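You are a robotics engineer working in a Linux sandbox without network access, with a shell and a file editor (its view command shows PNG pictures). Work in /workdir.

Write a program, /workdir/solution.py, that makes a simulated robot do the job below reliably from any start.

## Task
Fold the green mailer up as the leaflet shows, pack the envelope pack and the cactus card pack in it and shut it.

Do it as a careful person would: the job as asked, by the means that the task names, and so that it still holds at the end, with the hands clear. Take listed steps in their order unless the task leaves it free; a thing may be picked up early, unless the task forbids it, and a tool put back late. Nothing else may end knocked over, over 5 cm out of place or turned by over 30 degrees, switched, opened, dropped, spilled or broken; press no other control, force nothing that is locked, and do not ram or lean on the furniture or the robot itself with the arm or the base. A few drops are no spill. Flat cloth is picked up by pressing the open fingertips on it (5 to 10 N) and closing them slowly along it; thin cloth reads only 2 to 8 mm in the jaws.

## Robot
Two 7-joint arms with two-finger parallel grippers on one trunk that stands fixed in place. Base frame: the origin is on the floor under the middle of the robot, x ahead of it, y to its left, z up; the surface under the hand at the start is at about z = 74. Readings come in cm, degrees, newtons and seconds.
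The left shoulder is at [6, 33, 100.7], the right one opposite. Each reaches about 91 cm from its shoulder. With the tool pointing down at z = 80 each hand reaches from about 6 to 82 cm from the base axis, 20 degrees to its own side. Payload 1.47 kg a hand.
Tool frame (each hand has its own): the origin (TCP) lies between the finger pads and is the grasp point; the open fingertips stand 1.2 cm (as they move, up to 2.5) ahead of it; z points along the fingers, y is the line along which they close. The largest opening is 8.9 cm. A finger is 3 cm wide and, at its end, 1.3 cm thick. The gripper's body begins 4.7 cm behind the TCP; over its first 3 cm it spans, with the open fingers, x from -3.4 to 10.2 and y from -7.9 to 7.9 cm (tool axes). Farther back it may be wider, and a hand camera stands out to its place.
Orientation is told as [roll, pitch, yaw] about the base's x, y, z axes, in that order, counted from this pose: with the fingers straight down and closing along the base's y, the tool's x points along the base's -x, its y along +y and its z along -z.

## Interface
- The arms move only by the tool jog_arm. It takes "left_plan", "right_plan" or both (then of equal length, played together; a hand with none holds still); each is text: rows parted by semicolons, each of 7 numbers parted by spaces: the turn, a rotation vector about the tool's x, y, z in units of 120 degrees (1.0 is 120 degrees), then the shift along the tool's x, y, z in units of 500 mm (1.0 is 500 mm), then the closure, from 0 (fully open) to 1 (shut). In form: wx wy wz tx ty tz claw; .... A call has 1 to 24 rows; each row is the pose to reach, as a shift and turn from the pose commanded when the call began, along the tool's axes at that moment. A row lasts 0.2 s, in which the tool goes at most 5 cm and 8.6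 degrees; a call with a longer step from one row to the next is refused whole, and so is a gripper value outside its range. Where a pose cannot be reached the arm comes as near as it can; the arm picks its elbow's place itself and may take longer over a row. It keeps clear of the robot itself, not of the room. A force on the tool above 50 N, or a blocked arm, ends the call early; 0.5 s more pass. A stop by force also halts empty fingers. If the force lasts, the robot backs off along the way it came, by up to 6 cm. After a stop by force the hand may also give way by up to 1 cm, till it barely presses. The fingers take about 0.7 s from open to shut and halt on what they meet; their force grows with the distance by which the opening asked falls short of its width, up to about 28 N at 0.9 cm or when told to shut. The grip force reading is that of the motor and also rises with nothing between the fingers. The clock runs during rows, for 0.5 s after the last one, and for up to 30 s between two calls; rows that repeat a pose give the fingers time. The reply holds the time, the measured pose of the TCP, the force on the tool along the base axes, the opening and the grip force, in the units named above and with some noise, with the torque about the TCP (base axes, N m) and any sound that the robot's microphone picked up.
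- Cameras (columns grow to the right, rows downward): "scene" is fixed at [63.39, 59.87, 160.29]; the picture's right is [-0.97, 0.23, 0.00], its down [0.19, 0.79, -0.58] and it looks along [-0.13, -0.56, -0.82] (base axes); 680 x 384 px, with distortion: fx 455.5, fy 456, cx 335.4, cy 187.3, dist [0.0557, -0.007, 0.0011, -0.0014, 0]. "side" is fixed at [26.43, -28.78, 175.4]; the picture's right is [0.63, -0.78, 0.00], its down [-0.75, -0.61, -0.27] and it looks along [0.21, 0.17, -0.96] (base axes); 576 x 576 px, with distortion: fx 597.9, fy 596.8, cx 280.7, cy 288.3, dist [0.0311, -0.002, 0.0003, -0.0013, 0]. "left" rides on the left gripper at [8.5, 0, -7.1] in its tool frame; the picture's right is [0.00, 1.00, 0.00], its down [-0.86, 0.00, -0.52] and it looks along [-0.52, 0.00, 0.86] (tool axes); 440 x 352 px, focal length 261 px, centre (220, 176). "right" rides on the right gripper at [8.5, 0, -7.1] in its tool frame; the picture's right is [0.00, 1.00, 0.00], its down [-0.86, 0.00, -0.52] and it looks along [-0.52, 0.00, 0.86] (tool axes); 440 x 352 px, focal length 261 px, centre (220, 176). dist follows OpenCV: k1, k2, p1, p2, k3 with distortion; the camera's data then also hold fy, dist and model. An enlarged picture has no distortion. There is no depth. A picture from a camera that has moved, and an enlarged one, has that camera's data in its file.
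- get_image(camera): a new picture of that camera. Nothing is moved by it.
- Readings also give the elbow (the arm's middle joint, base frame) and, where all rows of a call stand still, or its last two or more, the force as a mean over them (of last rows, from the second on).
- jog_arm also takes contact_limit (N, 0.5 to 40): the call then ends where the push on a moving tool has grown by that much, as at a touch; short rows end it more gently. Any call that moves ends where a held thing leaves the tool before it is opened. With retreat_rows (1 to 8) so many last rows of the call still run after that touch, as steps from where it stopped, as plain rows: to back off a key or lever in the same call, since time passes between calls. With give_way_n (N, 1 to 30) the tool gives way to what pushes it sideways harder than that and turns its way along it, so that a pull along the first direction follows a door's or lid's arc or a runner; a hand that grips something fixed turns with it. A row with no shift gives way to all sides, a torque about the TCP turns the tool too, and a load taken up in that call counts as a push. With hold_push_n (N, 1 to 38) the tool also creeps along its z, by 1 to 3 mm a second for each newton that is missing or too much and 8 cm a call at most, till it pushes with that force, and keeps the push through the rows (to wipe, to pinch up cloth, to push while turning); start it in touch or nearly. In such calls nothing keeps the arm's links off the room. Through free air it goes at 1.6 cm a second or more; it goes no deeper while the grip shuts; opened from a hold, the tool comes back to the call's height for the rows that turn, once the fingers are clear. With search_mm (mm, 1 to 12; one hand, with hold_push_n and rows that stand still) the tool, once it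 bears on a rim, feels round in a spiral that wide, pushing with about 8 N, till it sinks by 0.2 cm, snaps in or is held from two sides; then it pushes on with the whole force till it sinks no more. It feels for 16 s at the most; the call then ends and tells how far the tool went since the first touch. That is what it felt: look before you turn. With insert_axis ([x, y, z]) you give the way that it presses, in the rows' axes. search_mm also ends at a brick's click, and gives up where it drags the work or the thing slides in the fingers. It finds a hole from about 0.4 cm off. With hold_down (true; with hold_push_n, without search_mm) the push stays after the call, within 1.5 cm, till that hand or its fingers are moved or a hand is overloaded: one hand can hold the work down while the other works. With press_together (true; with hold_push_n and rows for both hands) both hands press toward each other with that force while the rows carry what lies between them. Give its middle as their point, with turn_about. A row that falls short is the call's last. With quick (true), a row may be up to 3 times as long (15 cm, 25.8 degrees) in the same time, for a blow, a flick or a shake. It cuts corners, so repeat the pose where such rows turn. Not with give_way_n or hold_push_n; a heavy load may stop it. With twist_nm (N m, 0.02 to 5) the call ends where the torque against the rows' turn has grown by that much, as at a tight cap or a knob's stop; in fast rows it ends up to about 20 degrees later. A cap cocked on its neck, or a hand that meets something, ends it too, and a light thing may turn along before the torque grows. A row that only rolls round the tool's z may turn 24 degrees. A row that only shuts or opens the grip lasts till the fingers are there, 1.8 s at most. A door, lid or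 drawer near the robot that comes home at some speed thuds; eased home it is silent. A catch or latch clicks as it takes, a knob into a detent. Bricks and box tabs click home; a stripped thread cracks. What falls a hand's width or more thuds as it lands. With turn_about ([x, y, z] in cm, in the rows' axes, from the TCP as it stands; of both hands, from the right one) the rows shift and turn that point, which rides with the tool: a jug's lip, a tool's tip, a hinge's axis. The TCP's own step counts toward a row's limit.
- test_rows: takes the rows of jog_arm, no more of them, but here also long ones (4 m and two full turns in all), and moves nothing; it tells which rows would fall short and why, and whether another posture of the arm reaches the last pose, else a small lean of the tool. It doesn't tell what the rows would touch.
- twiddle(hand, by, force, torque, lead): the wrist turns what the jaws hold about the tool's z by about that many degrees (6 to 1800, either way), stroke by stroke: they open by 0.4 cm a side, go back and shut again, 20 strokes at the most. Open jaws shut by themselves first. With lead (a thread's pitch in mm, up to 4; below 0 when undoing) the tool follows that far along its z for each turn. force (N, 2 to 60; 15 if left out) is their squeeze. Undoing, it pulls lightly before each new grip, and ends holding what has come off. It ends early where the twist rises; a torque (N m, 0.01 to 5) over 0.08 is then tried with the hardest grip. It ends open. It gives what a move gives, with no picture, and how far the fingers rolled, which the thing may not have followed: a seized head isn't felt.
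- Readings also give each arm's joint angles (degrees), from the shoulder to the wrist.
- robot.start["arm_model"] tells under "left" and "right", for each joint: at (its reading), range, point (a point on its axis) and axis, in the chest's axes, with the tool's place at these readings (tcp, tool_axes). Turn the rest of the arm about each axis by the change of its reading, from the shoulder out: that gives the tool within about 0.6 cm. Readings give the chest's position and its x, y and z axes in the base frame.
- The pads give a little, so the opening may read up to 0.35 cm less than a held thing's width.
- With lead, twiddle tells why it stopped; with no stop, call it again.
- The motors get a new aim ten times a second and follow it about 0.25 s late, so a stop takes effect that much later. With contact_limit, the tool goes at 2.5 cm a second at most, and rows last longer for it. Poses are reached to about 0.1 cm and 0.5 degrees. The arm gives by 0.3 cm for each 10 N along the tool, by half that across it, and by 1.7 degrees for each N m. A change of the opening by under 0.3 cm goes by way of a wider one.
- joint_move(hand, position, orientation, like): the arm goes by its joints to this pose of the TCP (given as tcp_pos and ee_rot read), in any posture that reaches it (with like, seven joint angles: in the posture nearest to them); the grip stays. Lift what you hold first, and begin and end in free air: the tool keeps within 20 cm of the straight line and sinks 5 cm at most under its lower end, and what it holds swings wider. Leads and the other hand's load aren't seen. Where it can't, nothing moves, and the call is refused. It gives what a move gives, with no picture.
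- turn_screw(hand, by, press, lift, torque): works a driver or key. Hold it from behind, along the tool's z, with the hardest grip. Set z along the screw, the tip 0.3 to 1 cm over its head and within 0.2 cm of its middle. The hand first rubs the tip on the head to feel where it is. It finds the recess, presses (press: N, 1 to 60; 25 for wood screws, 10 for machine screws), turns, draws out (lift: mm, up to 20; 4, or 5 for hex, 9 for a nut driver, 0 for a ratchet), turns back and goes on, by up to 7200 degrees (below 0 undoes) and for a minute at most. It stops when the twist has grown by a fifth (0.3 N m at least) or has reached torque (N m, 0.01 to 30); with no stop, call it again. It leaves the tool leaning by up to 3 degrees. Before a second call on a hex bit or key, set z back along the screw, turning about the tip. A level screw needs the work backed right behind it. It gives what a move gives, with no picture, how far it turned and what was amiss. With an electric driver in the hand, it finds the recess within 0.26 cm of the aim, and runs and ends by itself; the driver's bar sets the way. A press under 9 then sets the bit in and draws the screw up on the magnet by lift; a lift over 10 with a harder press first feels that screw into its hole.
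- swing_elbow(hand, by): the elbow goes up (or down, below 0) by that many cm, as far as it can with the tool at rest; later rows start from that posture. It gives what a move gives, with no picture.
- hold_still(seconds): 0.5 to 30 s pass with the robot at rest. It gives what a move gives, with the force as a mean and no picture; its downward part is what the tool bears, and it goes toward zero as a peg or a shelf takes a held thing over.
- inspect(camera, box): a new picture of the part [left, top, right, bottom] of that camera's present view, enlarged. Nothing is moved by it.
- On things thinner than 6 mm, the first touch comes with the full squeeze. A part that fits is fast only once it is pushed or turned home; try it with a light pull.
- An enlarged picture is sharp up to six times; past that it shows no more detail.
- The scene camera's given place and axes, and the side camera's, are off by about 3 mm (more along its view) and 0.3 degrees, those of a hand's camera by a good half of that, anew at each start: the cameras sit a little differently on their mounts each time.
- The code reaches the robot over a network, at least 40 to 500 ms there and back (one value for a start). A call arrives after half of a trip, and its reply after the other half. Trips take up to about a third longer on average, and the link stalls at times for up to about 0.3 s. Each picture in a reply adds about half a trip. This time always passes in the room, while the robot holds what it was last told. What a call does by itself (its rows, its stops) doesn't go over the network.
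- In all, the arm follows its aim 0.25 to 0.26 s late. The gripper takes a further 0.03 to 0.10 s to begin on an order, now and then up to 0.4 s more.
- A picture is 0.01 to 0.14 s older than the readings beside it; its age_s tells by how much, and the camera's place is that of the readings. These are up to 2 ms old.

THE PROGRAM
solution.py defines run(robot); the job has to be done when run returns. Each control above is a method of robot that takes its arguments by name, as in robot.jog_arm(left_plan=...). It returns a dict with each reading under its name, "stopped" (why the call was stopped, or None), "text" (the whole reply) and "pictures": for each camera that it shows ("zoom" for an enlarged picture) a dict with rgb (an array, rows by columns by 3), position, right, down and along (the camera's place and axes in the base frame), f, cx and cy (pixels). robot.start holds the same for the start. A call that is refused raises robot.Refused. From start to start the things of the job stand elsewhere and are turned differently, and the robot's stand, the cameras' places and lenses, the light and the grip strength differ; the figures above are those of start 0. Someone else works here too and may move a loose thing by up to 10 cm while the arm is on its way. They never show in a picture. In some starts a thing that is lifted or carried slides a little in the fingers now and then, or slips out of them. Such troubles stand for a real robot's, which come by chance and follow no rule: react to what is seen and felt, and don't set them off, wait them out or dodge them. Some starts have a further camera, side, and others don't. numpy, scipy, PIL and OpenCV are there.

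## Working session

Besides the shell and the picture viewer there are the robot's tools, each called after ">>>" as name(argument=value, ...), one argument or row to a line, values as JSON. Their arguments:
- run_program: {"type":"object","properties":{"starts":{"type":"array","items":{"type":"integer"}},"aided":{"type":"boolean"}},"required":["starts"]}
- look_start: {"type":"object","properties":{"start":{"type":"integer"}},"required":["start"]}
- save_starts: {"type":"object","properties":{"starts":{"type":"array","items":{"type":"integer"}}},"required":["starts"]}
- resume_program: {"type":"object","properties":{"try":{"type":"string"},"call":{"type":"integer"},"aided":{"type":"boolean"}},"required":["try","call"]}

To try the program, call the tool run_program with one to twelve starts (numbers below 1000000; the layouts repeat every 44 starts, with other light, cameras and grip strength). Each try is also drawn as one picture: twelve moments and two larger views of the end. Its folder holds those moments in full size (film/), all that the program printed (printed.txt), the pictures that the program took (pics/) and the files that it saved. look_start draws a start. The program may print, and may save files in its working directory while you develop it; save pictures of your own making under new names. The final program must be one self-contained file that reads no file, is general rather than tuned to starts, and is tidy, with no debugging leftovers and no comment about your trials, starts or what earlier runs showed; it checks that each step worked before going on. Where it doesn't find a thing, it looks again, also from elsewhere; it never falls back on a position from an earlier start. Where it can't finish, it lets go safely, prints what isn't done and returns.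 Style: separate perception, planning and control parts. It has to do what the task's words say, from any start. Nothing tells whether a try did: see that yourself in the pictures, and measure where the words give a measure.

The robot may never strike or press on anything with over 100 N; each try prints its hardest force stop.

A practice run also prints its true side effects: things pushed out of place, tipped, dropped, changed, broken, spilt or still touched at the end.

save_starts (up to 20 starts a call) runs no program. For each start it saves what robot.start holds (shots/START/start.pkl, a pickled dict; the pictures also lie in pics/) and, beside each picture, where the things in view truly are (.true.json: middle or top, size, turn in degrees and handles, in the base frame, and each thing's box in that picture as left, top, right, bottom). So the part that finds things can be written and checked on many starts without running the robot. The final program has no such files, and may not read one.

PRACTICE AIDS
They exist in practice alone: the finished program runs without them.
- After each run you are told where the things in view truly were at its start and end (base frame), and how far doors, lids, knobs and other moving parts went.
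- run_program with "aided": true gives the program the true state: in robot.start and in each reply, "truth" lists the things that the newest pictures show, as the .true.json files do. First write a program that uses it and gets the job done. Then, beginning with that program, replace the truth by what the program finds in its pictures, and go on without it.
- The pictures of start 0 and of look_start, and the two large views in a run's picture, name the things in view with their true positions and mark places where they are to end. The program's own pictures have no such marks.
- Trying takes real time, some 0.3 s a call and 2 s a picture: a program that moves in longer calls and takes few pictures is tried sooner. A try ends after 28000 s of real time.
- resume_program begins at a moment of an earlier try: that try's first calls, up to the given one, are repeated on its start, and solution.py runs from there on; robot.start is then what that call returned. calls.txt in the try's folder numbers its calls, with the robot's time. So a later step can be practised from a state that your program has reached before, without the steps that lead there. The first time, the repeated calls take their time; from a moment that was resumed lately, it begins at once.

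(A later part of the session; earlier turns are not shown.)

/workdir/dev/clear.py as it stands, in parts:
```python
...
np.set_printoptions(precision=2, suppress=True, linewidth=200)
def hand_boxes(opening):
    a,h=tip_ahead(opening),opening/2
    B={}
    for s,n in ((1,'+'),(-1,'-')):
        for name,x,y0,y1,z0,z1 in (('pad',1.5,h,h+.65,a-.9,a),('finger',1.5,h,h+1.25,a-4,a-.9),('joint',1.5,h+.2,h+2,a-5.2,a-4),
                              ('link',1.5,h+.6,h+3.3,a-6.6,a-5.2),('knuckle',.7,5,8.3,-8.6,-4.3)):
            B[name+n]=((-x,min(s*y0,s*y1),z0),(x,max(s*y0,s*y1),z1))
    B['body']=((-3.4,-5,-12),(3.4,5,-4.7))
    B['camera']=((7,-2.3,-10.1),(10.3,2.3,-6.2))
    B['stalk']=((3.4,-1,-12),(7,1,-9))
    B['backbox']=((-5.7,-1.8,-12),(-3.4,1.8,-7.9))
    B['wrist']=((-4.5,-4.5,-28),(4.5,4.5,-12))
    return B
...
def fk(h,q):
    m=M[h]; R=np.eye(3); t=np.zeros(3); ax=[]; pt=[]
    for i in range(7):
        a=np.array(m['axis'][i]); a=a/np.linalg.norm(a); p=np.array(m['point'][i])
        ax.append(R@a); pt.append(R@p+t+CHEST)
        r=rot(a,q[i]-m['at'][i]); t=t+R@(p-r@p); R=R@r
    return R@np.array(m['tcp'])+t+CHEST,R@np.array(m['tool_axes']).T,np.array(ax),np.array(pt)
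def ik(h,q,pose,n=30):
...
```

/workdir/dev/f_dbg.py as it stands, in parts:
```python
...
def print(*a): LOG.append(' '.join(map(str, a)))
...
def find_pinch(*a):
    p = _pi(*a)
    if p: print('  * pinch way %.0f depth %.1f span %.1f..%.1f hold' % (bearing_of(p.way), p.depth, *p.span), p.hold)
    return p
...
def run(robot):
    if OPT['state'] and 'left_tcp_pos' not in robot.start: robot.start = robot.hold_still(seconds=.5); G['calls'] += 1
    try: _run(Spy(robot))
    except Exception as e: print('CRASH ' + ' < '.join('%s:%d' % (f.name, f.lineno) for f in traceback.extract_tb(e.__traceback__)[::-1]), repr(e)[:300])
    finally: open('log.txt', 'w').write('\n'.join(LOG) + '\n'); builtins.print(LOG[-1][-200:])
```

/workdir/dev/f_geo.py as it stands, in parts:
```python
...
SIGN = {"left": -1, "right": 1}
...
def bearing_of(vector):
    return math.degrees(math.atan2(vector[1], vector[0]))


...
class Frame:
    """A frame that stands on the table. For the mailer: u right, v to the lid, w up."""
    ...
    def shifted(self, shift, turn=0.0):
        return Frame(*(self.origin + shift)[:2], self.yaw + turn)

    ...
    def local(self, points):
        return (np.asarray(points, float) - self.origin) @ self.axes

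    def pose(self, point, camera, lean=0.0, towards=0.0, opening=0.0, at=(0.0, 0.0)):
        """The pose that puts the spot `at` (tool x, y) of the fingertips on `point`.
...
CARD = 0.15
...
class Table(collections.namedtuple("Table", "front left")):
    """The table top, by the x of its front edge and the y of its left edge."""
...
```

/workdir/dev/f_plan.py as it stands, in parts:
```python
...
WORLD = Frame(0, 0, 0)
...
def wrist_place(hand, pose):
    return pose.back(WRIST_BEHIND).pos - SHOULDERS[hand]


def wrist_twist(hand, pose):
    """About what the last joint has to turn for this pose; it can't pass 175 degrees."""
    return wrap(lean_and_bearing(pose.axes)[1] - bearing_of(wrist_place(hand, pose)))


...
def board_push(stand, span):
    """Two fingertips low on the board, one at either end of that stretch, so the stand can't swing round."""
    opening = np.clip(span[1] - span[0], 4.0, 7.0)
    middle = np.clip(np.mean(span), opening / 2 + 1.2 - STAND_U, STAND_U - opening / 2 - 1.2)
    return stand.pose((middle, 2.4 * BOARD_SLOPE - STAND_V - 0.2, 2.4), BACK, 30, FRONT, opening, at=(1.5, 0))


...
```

```bash
cd /workdir; sed -n '30,105p' runs/046_start2/log.txt | grep -v "\* " | cut -c1-150 | head -24; sed -n '166,215p;238,263p' runs/046_start2/log.txt | cut -c1-175; python3 - <<'E'
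import glob,cv2,numpy as np
f=sorted(glob.glob('runs/046_start2/pics/*.png'))
ims=[cv2.resize(cv2.imread(x)[60:260,100:360],None,fx=1.65,fy=1.65,interpolation=cv2.INTER_CUBIC) for x in f[-2:]]+[cv2.resize(cv2.imread([x for x in f if '373' in x or 1][-9])[20:220,130:390],None,fx=1.65,fy=1.65)]
cv2.imwrite('v/a.png',np.hstack(ims)); print(f[-10:])
E
```

```text
41 70s slide:1051 L(-0.1,9.0,0.2)w8.9q6,20,1,131,-0,29,36 stopped in row 5 (left hand): the force on the tool changed by as much as was asked; the com
45 78s slide:1053 L(-5.1,5.6,0.2)w8.9F(3,2,10) GM(41.1,26.6,74.1|-47) 
46 80s slide:1054 L(-5.4,5.4,1.7)w8.9q14,2,-15,154,2,23,94 stopped in row 1 (left hand): the held thing left the tool; the commanded pose is now the m
47 80s slide:1054 L(-5.0,6.0,3.2)w8.9 
54 93s slide:1051 L(0.4,8.9,0.4)w8.9q2,14,-2,140,1,25,44 stopped in row 4 (left hand): the force on the tool changed by as much as was asked; the comm
59 103s slide:1053 L(-2.9,6.3,0.1)w8.9F(4,2,10) GM(38.6,27.0,74.1|-32) 
60 104s slide:1054 L(-3.3,6.4,2.0)w8.9q12,-2,-14,158,-2,23,108 stopped in row 1 (left hand): the held thing left the tool; the commanded pose is now t
61 106s slide:1054 L(-2.8,6.5,3.2)w8.9 
68 118s slide:1051 L(0.0,8.9,0.3)w8.9q-3,8,0,149,0,22,56 stopped in row 5 (left hand): the force on the tool changed by as much as was asked; the comm
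72 127s slide:1053 L(-1.2,7.4,0.1)w8.9F(4,1,10) GM(37.7,26.7,74.1|-28) 
73 129s slide:1054 L(-1.6,7.2,1.6)w8.9q4,0,-6,157,-0,22,101 stopped in row 1 (left hand): the held thing left the tool; the commanded pose is now the 
74 130s slide:1054 L(-0.9,7.5,3.0)w8.9 
81 142s slide:1051 L(-0.1,8.8,0.3)w8.9q-3,6,0,152,0,21,60 stopped in row 6 (left hand): the force on the tool changed by as much as was asked; the com
84 150s slide:1053 L(-0.8,8.4,0.2)w8.9F(2,-0,11) GM(39.5,25.5,74.1|-11) 
85 151s slide:1054 L(-1.1,8.2,0.9)w8.9q4,2,-5,156,-0,21,100 stopped in row 1 (left hand): the held thing left the tool; the commanded pose is now the 
86 152s slide:1054 L(-0.9,8.5,3.0)w8.9 
93 165s slide:1051 L(0.0,8.9,0.2)w8.9q-6,6,4,154,-1,21,78 stopped in row 6 (left hand): the force on the tool changed by as much as was asked; the com
95 172s slide:1053 L(-0.4,8.2,0.1)w8.9F(3,-1,9) 
96 173s slide:1054 L(-0.8,8.3,1.6)w8.9q-3,1,2,156,-0,23,93 stopped in row 1 (left hand): the held thing left the tool; the commanded pose is now the m
97 174s slide:1054 L(-0.3,8.2,3.2)w8.9 
104 187s slide:1051 L(0.0,8.9,0.2)w8.9q-4,5,1,154,-0,21,78 stopped in row 5 (left hand): the force on the tool changed by as much as was asked; the co
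106 193s slide:1053 L(-0.2,8.5,0.2)w8.9F(0,0,11) 
107 194s slide:1054 L(-0.6,8.6,1.7)w8.9q-2,1,0,156,-0,23,92 stopped in row 1 (left hand): the held thing left the tool; the commanded pose is now the 
108 195s slide:1054 L(-0.0,8.6,3.1)w8.9 
#### 7 rolling the right wall call 327 t=657
332 668s take_wall:1147 R(4.2,-5.8,3.1)w3.9 
333 669s take_wall:1148 R(4.2,-5.9,3.1)w0.2 
336 674s take_wall:1147 L(-10.1,3.1,4.2)w4.0 
337 676s take_wall:1148 L(-10.1,3.1,4.2)w0.2 
338 677s roll_righ:1182 L(-10.1,1.9,3.1)w0.2F(0,-3,2) bw=86 
339 679s roll_righ:1183 L(-10.0,1.8,3.0)w0.2F(-0,-1,2)q35,16,-12,145,-1,-7,9 stopped in row 3 (left hand): the force on the tool changed by as much as was asked; the commanded
344 685s roll_righ:1184 L(-10.1,1.7,3.0)w0.2F(-2,-3,7) R(4.2,-5.7,3.2)w4.0 
345 687s roll_righ:1184 L(-10.1,1.7,3.0)w0.2F(-2,-2,7) R(7.6,-5.9,9.4)w4.0 
349 696s roll:1199 L(-10.4,1.9,2.4)w0.2F(0,-2,6) GM(51.0,3.5,77.8|-89/24) fw=86 low=24 lbe=73 
350 700s roll:1200 L(-10.5,2.0,2.4)w0.2F(0,-0,5) R(11.7,-2.6,10.7)w4.2 rfe=82 row=52 rbe=83 
351 702s roll:1203 L(-10.0,1.9,3.0)w0.2F(0,0,6) R(11.0,-1.9,5.7)w4.2 GM(50.7,3.1,74.3|-91/1) rfe=90 row=90 rbe=90 low=10 lfe=76 
352 704s roll:1205 L(-9.7,1.7,3.0)w0.2F(-1,1,6) R(8.8,-0.5,5.9)w4.7F(2,-1,1) GM(50.2,3.8,74.1|-95) riw=11 rwt=38 rbe=92 lfe=79 lbe=79 
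353 706s roll:1208 L(-9.7,1.7,3.0)w0.2F(-1,1,6) R(8.3,-0.2,5.2)w4.0F(-1,-1,2) riw=24 rwt=72 
354 708s roll:1208 L(-9.7,1.7,3.0)w0.2F(0,1,6) R(8.2,-0.4,3.9)w3.6 riw=48 rwt=89 rbe=90 
355 709s roll:1208 L(-9.7,1.8,3.0)w0.2F(1,1,6) R(8.5,-0.6,2.6)w2.4 riw=73 rwt=92 
356 711s roll:1211 L(-9.8,1.7,2.9)w0.2F(2,-0,6) R(8.5,-0.7,2.7)w1.6F(-2,3,-1) riw=86 rwt=84 
357 713s roll:1212 L(-9.6,3.4,2.9)w3.0q37,16,-12,146,3,-9,6 GM(49.2,3.4,74.1|-89) lbe=76 stopped in row 1 (right hand): the held thing left the tool; the commanded pose is now
358 714s roll:1212 L(-9.8,3.5,2.5)w3.0 
359 716s roll:1212 L(-10.6,0.6,8.7)w3.0 
360 717s latch:1221 R(8.7,-0.5,3.9)w0.8 GM(49.3,3.0,74.8|-91/4) riw=103 rwt=74 
361 718s latch:1222 R(8.9,-0.5,3.9)w0.7 riw=107 
362 722s latch:1223 R(8.8,-0.8,2.6)w0.7F(2,-5,15) GM(49.6,3.4,74.1|-90) 
363 724s latch:1225 R(8.8,-0.8,2.6)w0.9 riw=102 
364 726s latch:1221 R(8.7,-0.9,3.9)w0.9 
365 727s latch:1222 R(8.8,-0.9,4.0)w0.6 rwt=77 
366 732s latch:1223 R(8.9,-0.5,2.7)w0.6F(-1,-0,17) riw=92 rwt=88 heard: click, click
367 734s latch:1225 R(8.9,-0.5,2.7)w1.0 
368 734s latch:1227 R(8.9,-0.9,2.0)w1.0 
369 736s latch:1228 R(8.8,-1.0,2.0)w0.6 
#### 8 rolling the left wall call 369 t=736
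  * fit call 373 v1 s2 err(1.01,0.03|1.5) q0.052 
376 748s roll:1199 R(8.9,-0.9,2.0)w0.6 GM(49.8,2.4,77.9|-90/25) 
377 751s roll:1200 L(-12.3,-1.3,10.9)w4.2 low=43 lbe=81 
378 754s roll:1203 L(-11.1,-1.1,5.8)w4.2 R(8.9,-0.8,2.1)w0.6 GM(49.6,3.3,74.2|-90/1) low=90 lfe=90 lbe=90 
379 755s roll:1205 L(-8.1,-1.1,6.0)w4.6F(-2,0,0) R(8.8,-1.0,2.1)w0.6F(3,-0,0) liw=11 lwt=45 lfe=110 lbe=108 
380 757s roll:1208 L(-7.7,-1.2,5.2)w3.8F(-2,-0,0) R(8.8,-1.0,2.1)w0.6F(3,0,-0) lwt=87 lfe=91 lbe=91 
381 759s roll:1208 L(-7.4,-1.1,4.0)w3.6F(-2,-0,2) liw=35 lwt=92 
382 761s roll:1208 L(-8.0,-1.3,2.7)w2.3 liw=64 
383 762s roll:1211 L(-8.4,-1.2,2.6)w1.5F(-1,1,2) liw=78 lwt=89 
384 763s roll:1212 R(8.6,-0.9,2.0)w3.0 
385 764s roll:1212 R(8.8,-3.3,8.5)w3.0 
386 766s latch:1221 L(-8.5,-1.0,4.0)w1.1 GM(49.7,3.3,74.9|-89/5) liw=94 lwt=79 
387 768s latch:1222 L(-8.7,-1.2,4.0)w0.6 liw=107 lwt=73 
388 772s latch:1223 L(-8.8,-1.5,2.6)w0.6F(-1,-5,16) GM(50.1,3.1,74.1|-89) rwt=85 liw=93 lwt=88 heard: click, click
389 774s latch:1225 L(-8.8,-1.5,2.5)w0.9 
390 775s latch:1227 L(-8.8,-1.3,2.3)w0.9 
391 776s latch:1228 L(-8.9,-1.4,2.3)w0.6 
392 777s roll_left:1191 L(-9.0,-1.4,2.3)w3.0 
393 778s roll_left:1191 L(-8.7,-3.6,9.8)w3.0 
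#### 10 shutting the lid call 434 t=848
439 860s shut_lid:1262 L(-7.4,8.3,13.2)w3.9 
440 861s shut_lid:1263 L(-7.2,8.1,13.4)w0.2 
443 866s shut_lid:1265 R(5.0,13.5,20.0)w0.0 
444 870s shut_lid:1266 L(-7.1,8.4,13.2)w0.4F(1,-2,0) R(5.2,7.6,18.2)w0.0F(-2,3,12) GM(48.7,4.1,74.1|-97) EP(48.8,4.3,75.0|-7) CCP(49.0,4.2,76.7|-8) llw=8 tf=119 
445 872s shut_lid:1267 R(14.4,8.1,25.0)w0.0 GM(49.6,3.4,74.3|-91/2) EP(49.6,3.6,75.2|-1/2) CCP(49.8,3.6,76.9|-2/2) llw=2 tf=60 
446 875s shut_lid:1268 R(11.6,13.9,11.9)w4.4 
447 879s shut_lid:1268 L(-7.1,8.2,13.4)w0.2F(-0,1,2) R(5.6,8.1,13.2)w0.7F(-1,-2,0) CCP(50.2,3.2,76.9|1/1) rlw=172 
448 880s shut_lid:1269 L(-7.3,8.0,13.4)w3.0 GM(50.3,3.0,74.1|-90) EP(50.3,3.2,75.0|0) 
449 882s shut_lid:1270 L(-17.0,8.6,17.5)w4.0 
450 884s shut_lid:1271 L(-12.0,12.1,12.2)w4.4 
451 889s shut_lid:1271 L(-5.7,8.0,13.3)w0.6 llw=172 
452 893s shut_lid:1283 L(-5.8,1.5,11.1)w0.6F(-4,1,1) R(5.5,1.4,11.1)w0.7 lid=50 
453 894s shut_lid:1284 R(5.2,1.6,11.6)w2.0 rlw=169 
454 896s shut_lid:1285 L(-5.8,1.3,11.1)w0.6F(-0,-1,3) R(15.9,-0.9,13.6)w2.0 GM(50.2,2.7,74.1|-87) EP(50.2,3.0,75.0|3) rlw=103 
458 908s shut_lid:1288 L(-5.7,-0.2,8.6)w0.6F(-0,1,2) R(-1.9,-6.2,7.9)w0.0 GM(50.6,2.8,74.1|-84) CCP(50.7,3.0,76.7|5) lid=74 tf=91 
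459 912s shut_lid:1290 L(-5.6,-0.2,8.4)w0.6F(-1,-1,3) R(-0.0,-2.3,10.6)w0.0F(1,2,2) 
460 913s shut_lid:1291 L(-5.7,0.1,9.0)w2.0 
461 917s shut_lid:1292 L(-14.8,-2.4,10.3)w2.0 GM(50.3,4.3,74.1|-85) EP(50.3,4.7,75.0|3) CCP(50.5,4.7,76.7|3) llw=103 
462 919s shut_lid:1293 R(1.4,-3.2,7.4)w0.0 lid=92 tf=85 
463 921s shut_lid:1294 R(1.4,-3.1,6.4)w0.0q10,34,44,105,135,-30,32 lid=98 tf=81 stopped in row 7 (right hand): the force on the tool changed by as much as was asked; the comma
468 942s shut_lid:1295 R(1.3,-3.1,6.3)w0.0F(2,-1,5) 
469 945s shut_lid:1296 R(1.3,-3.3,16.2)w0.0 
  * fit call 477 v2 s2 err(-0.37,-0.01|0.5) q0.057 lid 100/98 
#### 11 end call 481 t=966
The mailer is folded, packed and shut.
['runs/046_start2/pics/375_right.png', 'runs/046_start2/pics/423_left.png', 'runs/046_start2/pics/452_left.png', 'runs/046_start2/pics/453_right.png', 'runs/046_start2/pics/458_right.png', 'runs/046_start2/pics/471_right.png', 'runs/046_start2/pics/486_left.png', 'runs/046_start2/pics/487_right.png', 'runs/046_start2/pics/531_left.png', 'runs/046_start2/pics/532_right.png']
```

View /workdir/v/a.png

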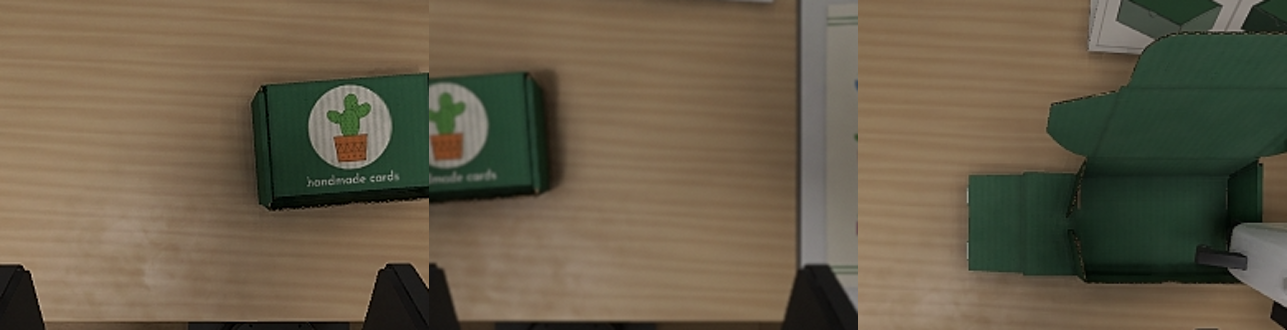

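```bash
cd /workdir
cat > dev/arms.py <<'E'
src=''.join(open(f'/workdir/dev/f_{n}.py').read() for n in ('geo','see','plan')); exec(src)
c=open('/workdir/dev/clear.py').read(); exec(c[c.index('def hand_boxes'):])
np.set_printoptions(precision=1,suppress=True,linewidth=200)
def chain(h,q):
    p,R,ax,pt=fk(h,q); P=[pt[1],pt[2],pt[3],pt[4],pt[5],pt[6],p-5*R[:,2],p+2*R[:,2]]
    return np.vstack([np.linspace(a,b,8) for a,b in zip(P,P[1:])])
def gap(ql,qr):
    a,b=chain('left',ql),chain('right',qr); d=np.linalg.norm(a[:,None]-b[None],axis=2); i,j=np.unravel_index(d.argmin(),d.shape); return d.min(),i//8,j//8
def solve(h,pose):
    s=SIGN[h]; return ik(h,[s*bearing_of(wrist_place(h,pose)),10,0,120,0,55,-s*wrist_twist(h,pose)],pose,60)
J={0:((51.8,8.9,4),(78.6,-15.2,-86),30,39),1:((53.9,11.4,-116),(84.2,-19.3,-90),35,39),3:((60.2,31.1,-116),(82.3,-6.9,-98),40,44),4:((52.6,8,-119),(73.4,-16.8,-91),25,34),
5:((58.9,26.1,-134),(85.4,-5.1,-96),40,49),12:((57,29,-119),(86.6,-1.9,-87),45,49),14:((49.9,33.8,-6),(77,8.9,-88),30,54),16:((52.5,29.4,-122),(77.4,-8,-99),35,44),18:((46.6,29.8,-110),(77.6,-6.7,-91),35,49)}
E
cat > /tmp/k.py <<'E'
exec(open('/workdir/dev/arms.py').read())
print('refused at',gap([52,43,-23,104,-16,13,56],[32,-8,10,149,27,19,-11])); print(fk('left',[52,43,-23,104,-16,13,56])[3])
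for s,(b,st,e,L) in J.items():
    B,S,T=Frame(*b),Frame(*st),Table(e,L); p=find_pinch(B,S,T); d=p.way*np.clip(p.depth+3,5,8); B2,S2=B.shifted(d),S.shifted(d); p=find_pinch(B2,S2,T)
    o='%d hold %s '%(s,B2.local(p.hold)[:2])
    for lean,to in ((32,240),(40,240),(40,255)):
        qr,e1,_=solve('right',WORLD.pose((*p.hold[:2],CARD),to-180,lean,to,at=(-1.5,0)))
        o+=' | '
        for F in (S2,S):
            ql,e2,_=solve('left',board_push(F,p.span)); o+='%.0f/%d%d '%gap(ql,qr)
        o+='j6 %.0f e%.1f %.1f'%(qr[5],e1,e2)
    print(o,'Lj6 %.0f'%ql[5])
E
python3 /tmp/k.py
```

```text
refused at (np.float64(14.473604709223567), np.int64(4), np.int64(6))
[[  6.   33.  100.7]
 [  6.   33.  100.7]
 [ 18.3  17.3 122.1]
 [ 22.1  15.7 118.8]
 [ 47.1   6.   96.2]
 [ 47.1   6.   96.2]
 [ 56.    0.2  89.9]]
0 hold [-10.5   4.5]  | 16/24 18/24 j6 -14 e0.0 0.0 | 18/24 20/24 j6 -29 e0.0 0.0 | 17/34 19/24 j6 -26 e0.0 0.0 Lj6 16
1 hold [ 8.5 -1.5]  | 15/24 17/24 j6 -16 e0.0 0.0 | 18/25 20/24 j6 -31 e0.0 0.0 | 15/22 16/24 j6 8 e0.0 0.0 Lj6 26
3 hold [ 8.  -5.5]  | 10/34 14/24 j6 9 e0.0 0.0 | 12/34 16/24 j6 -6 e0.0 0.0 | 10/34 14/24 j6 -1 e0.0 0.0 Lj6 10
4 hold [ 9.  -9.5]  | 16/44 19/24 j6 -22 e0.0 0.0 | 18/45 21/24 j6 -38 e0.0 0.0 | 15/23 16/23 j6 14 e0.0 0.0 Lj6 17
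5 hold [13.5  2. ]  | 15/24 17/24 j6 -7 e0.0 0.0 | 17/25 20/24 j6 -21 e0.0 0.0 | 16/25 19/24 j6 -14 e0.0 0.0 Lj6 14
12 hold [8.5 3.5]  | 10/24 13/24 j6 3 e0.0 0.0 | 12/24 15/24 j6 -11 e0.0 0.0 | 11/45 14/24 j6 -3 e0.0 0.0 Lj6 13
14 hold [-9.  2.]  | 12/24 17/24 j6 12 e0.0 0.0 | 13/24 19/24 j6 -2 e0.0 0.0 | 12/24 17/24 j6 -3 e0.0 0.0 Lj6 -4
16 hold [ 7. -2.]  | 11/34 15/24 j6 1 e0.0 0.0 | 12/34 17/24 j6 -13 e0.0 0.0 | 11/34 15/24 j6 -9 e0.0 0.0 Lj6 5
18 hold [ 7. -1.]  | 13/24 16/24 j6 -1 e0.0 0.0 | 15/24 17/24 j6 -16 e0.0 0.0 | 13/24 16/24 j6 -12 e0.0 0.0 Lj6 5
```

```bash
cd /workdir && ls && ls dev && wc -l dev/f_*.py && cat b.sh
```

```text
b.sh
dev
lg.sh
mk.sh
pics
runs
sheet.py
shots
solution.py
start0
v
zs.py
arm_model.txt
arms.py
clear.py
ctl.py
dbg.py
e1.py
e10.py
e11.py
e12.py
e13.py
e14.py
e15.py
e16.py
e17.py
e18.py
e19.py
e2.py
e3.py
e4.py
e5.py
e6.py
e7.py
e8.py
e9.py
f_ctl.py
f_dbg.py
f_geo.py
f_job.py
f_plan.py
f_see.py
geo.py
lay.py
lib0.py
lib1.py
mock.py
plan.py
quiet.py
st.py
vis.py
walls.py
  193 dev/f_ctl.py
  105 dev/f_dbg.py
  184 dev/f_geo.py
  438 dev/f_job.py
  299 dev/f_plan.py
  197 dev/f_see.py
 1416 total
#!/bin/bash
# ./b.sh [last] [run_dir first] -> dev build (optionally resuming);  ./b.sh final -> clean build
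cd /workdir; cat dev/f_geo.py dev/f_see.py dev/f_plan.py dev/f_ctl.py dev/f_job.py > solution.py
if [ "$1" != final ]; then cat dev/f_dbg.py >> solution.py; echo "OPT['last']=${1:-99}" >> solution.py
 if [ -n "$2" ]; then echo "OPT['first']=$3; OPT['state']=$(cat runs/$2/state$3.txt)" >> solution.py; grep -o "'call': [0-9]*" runs/$2/state$3.txt; fi
 [ -f dev/extra.py ] && cat dev/extra.py >> solution.py
fi
python3 -c "exec(open('solution.py').read())"; python3 -m pyflakes solution.py 2>/dev/null | head; wc -l solution.py
```

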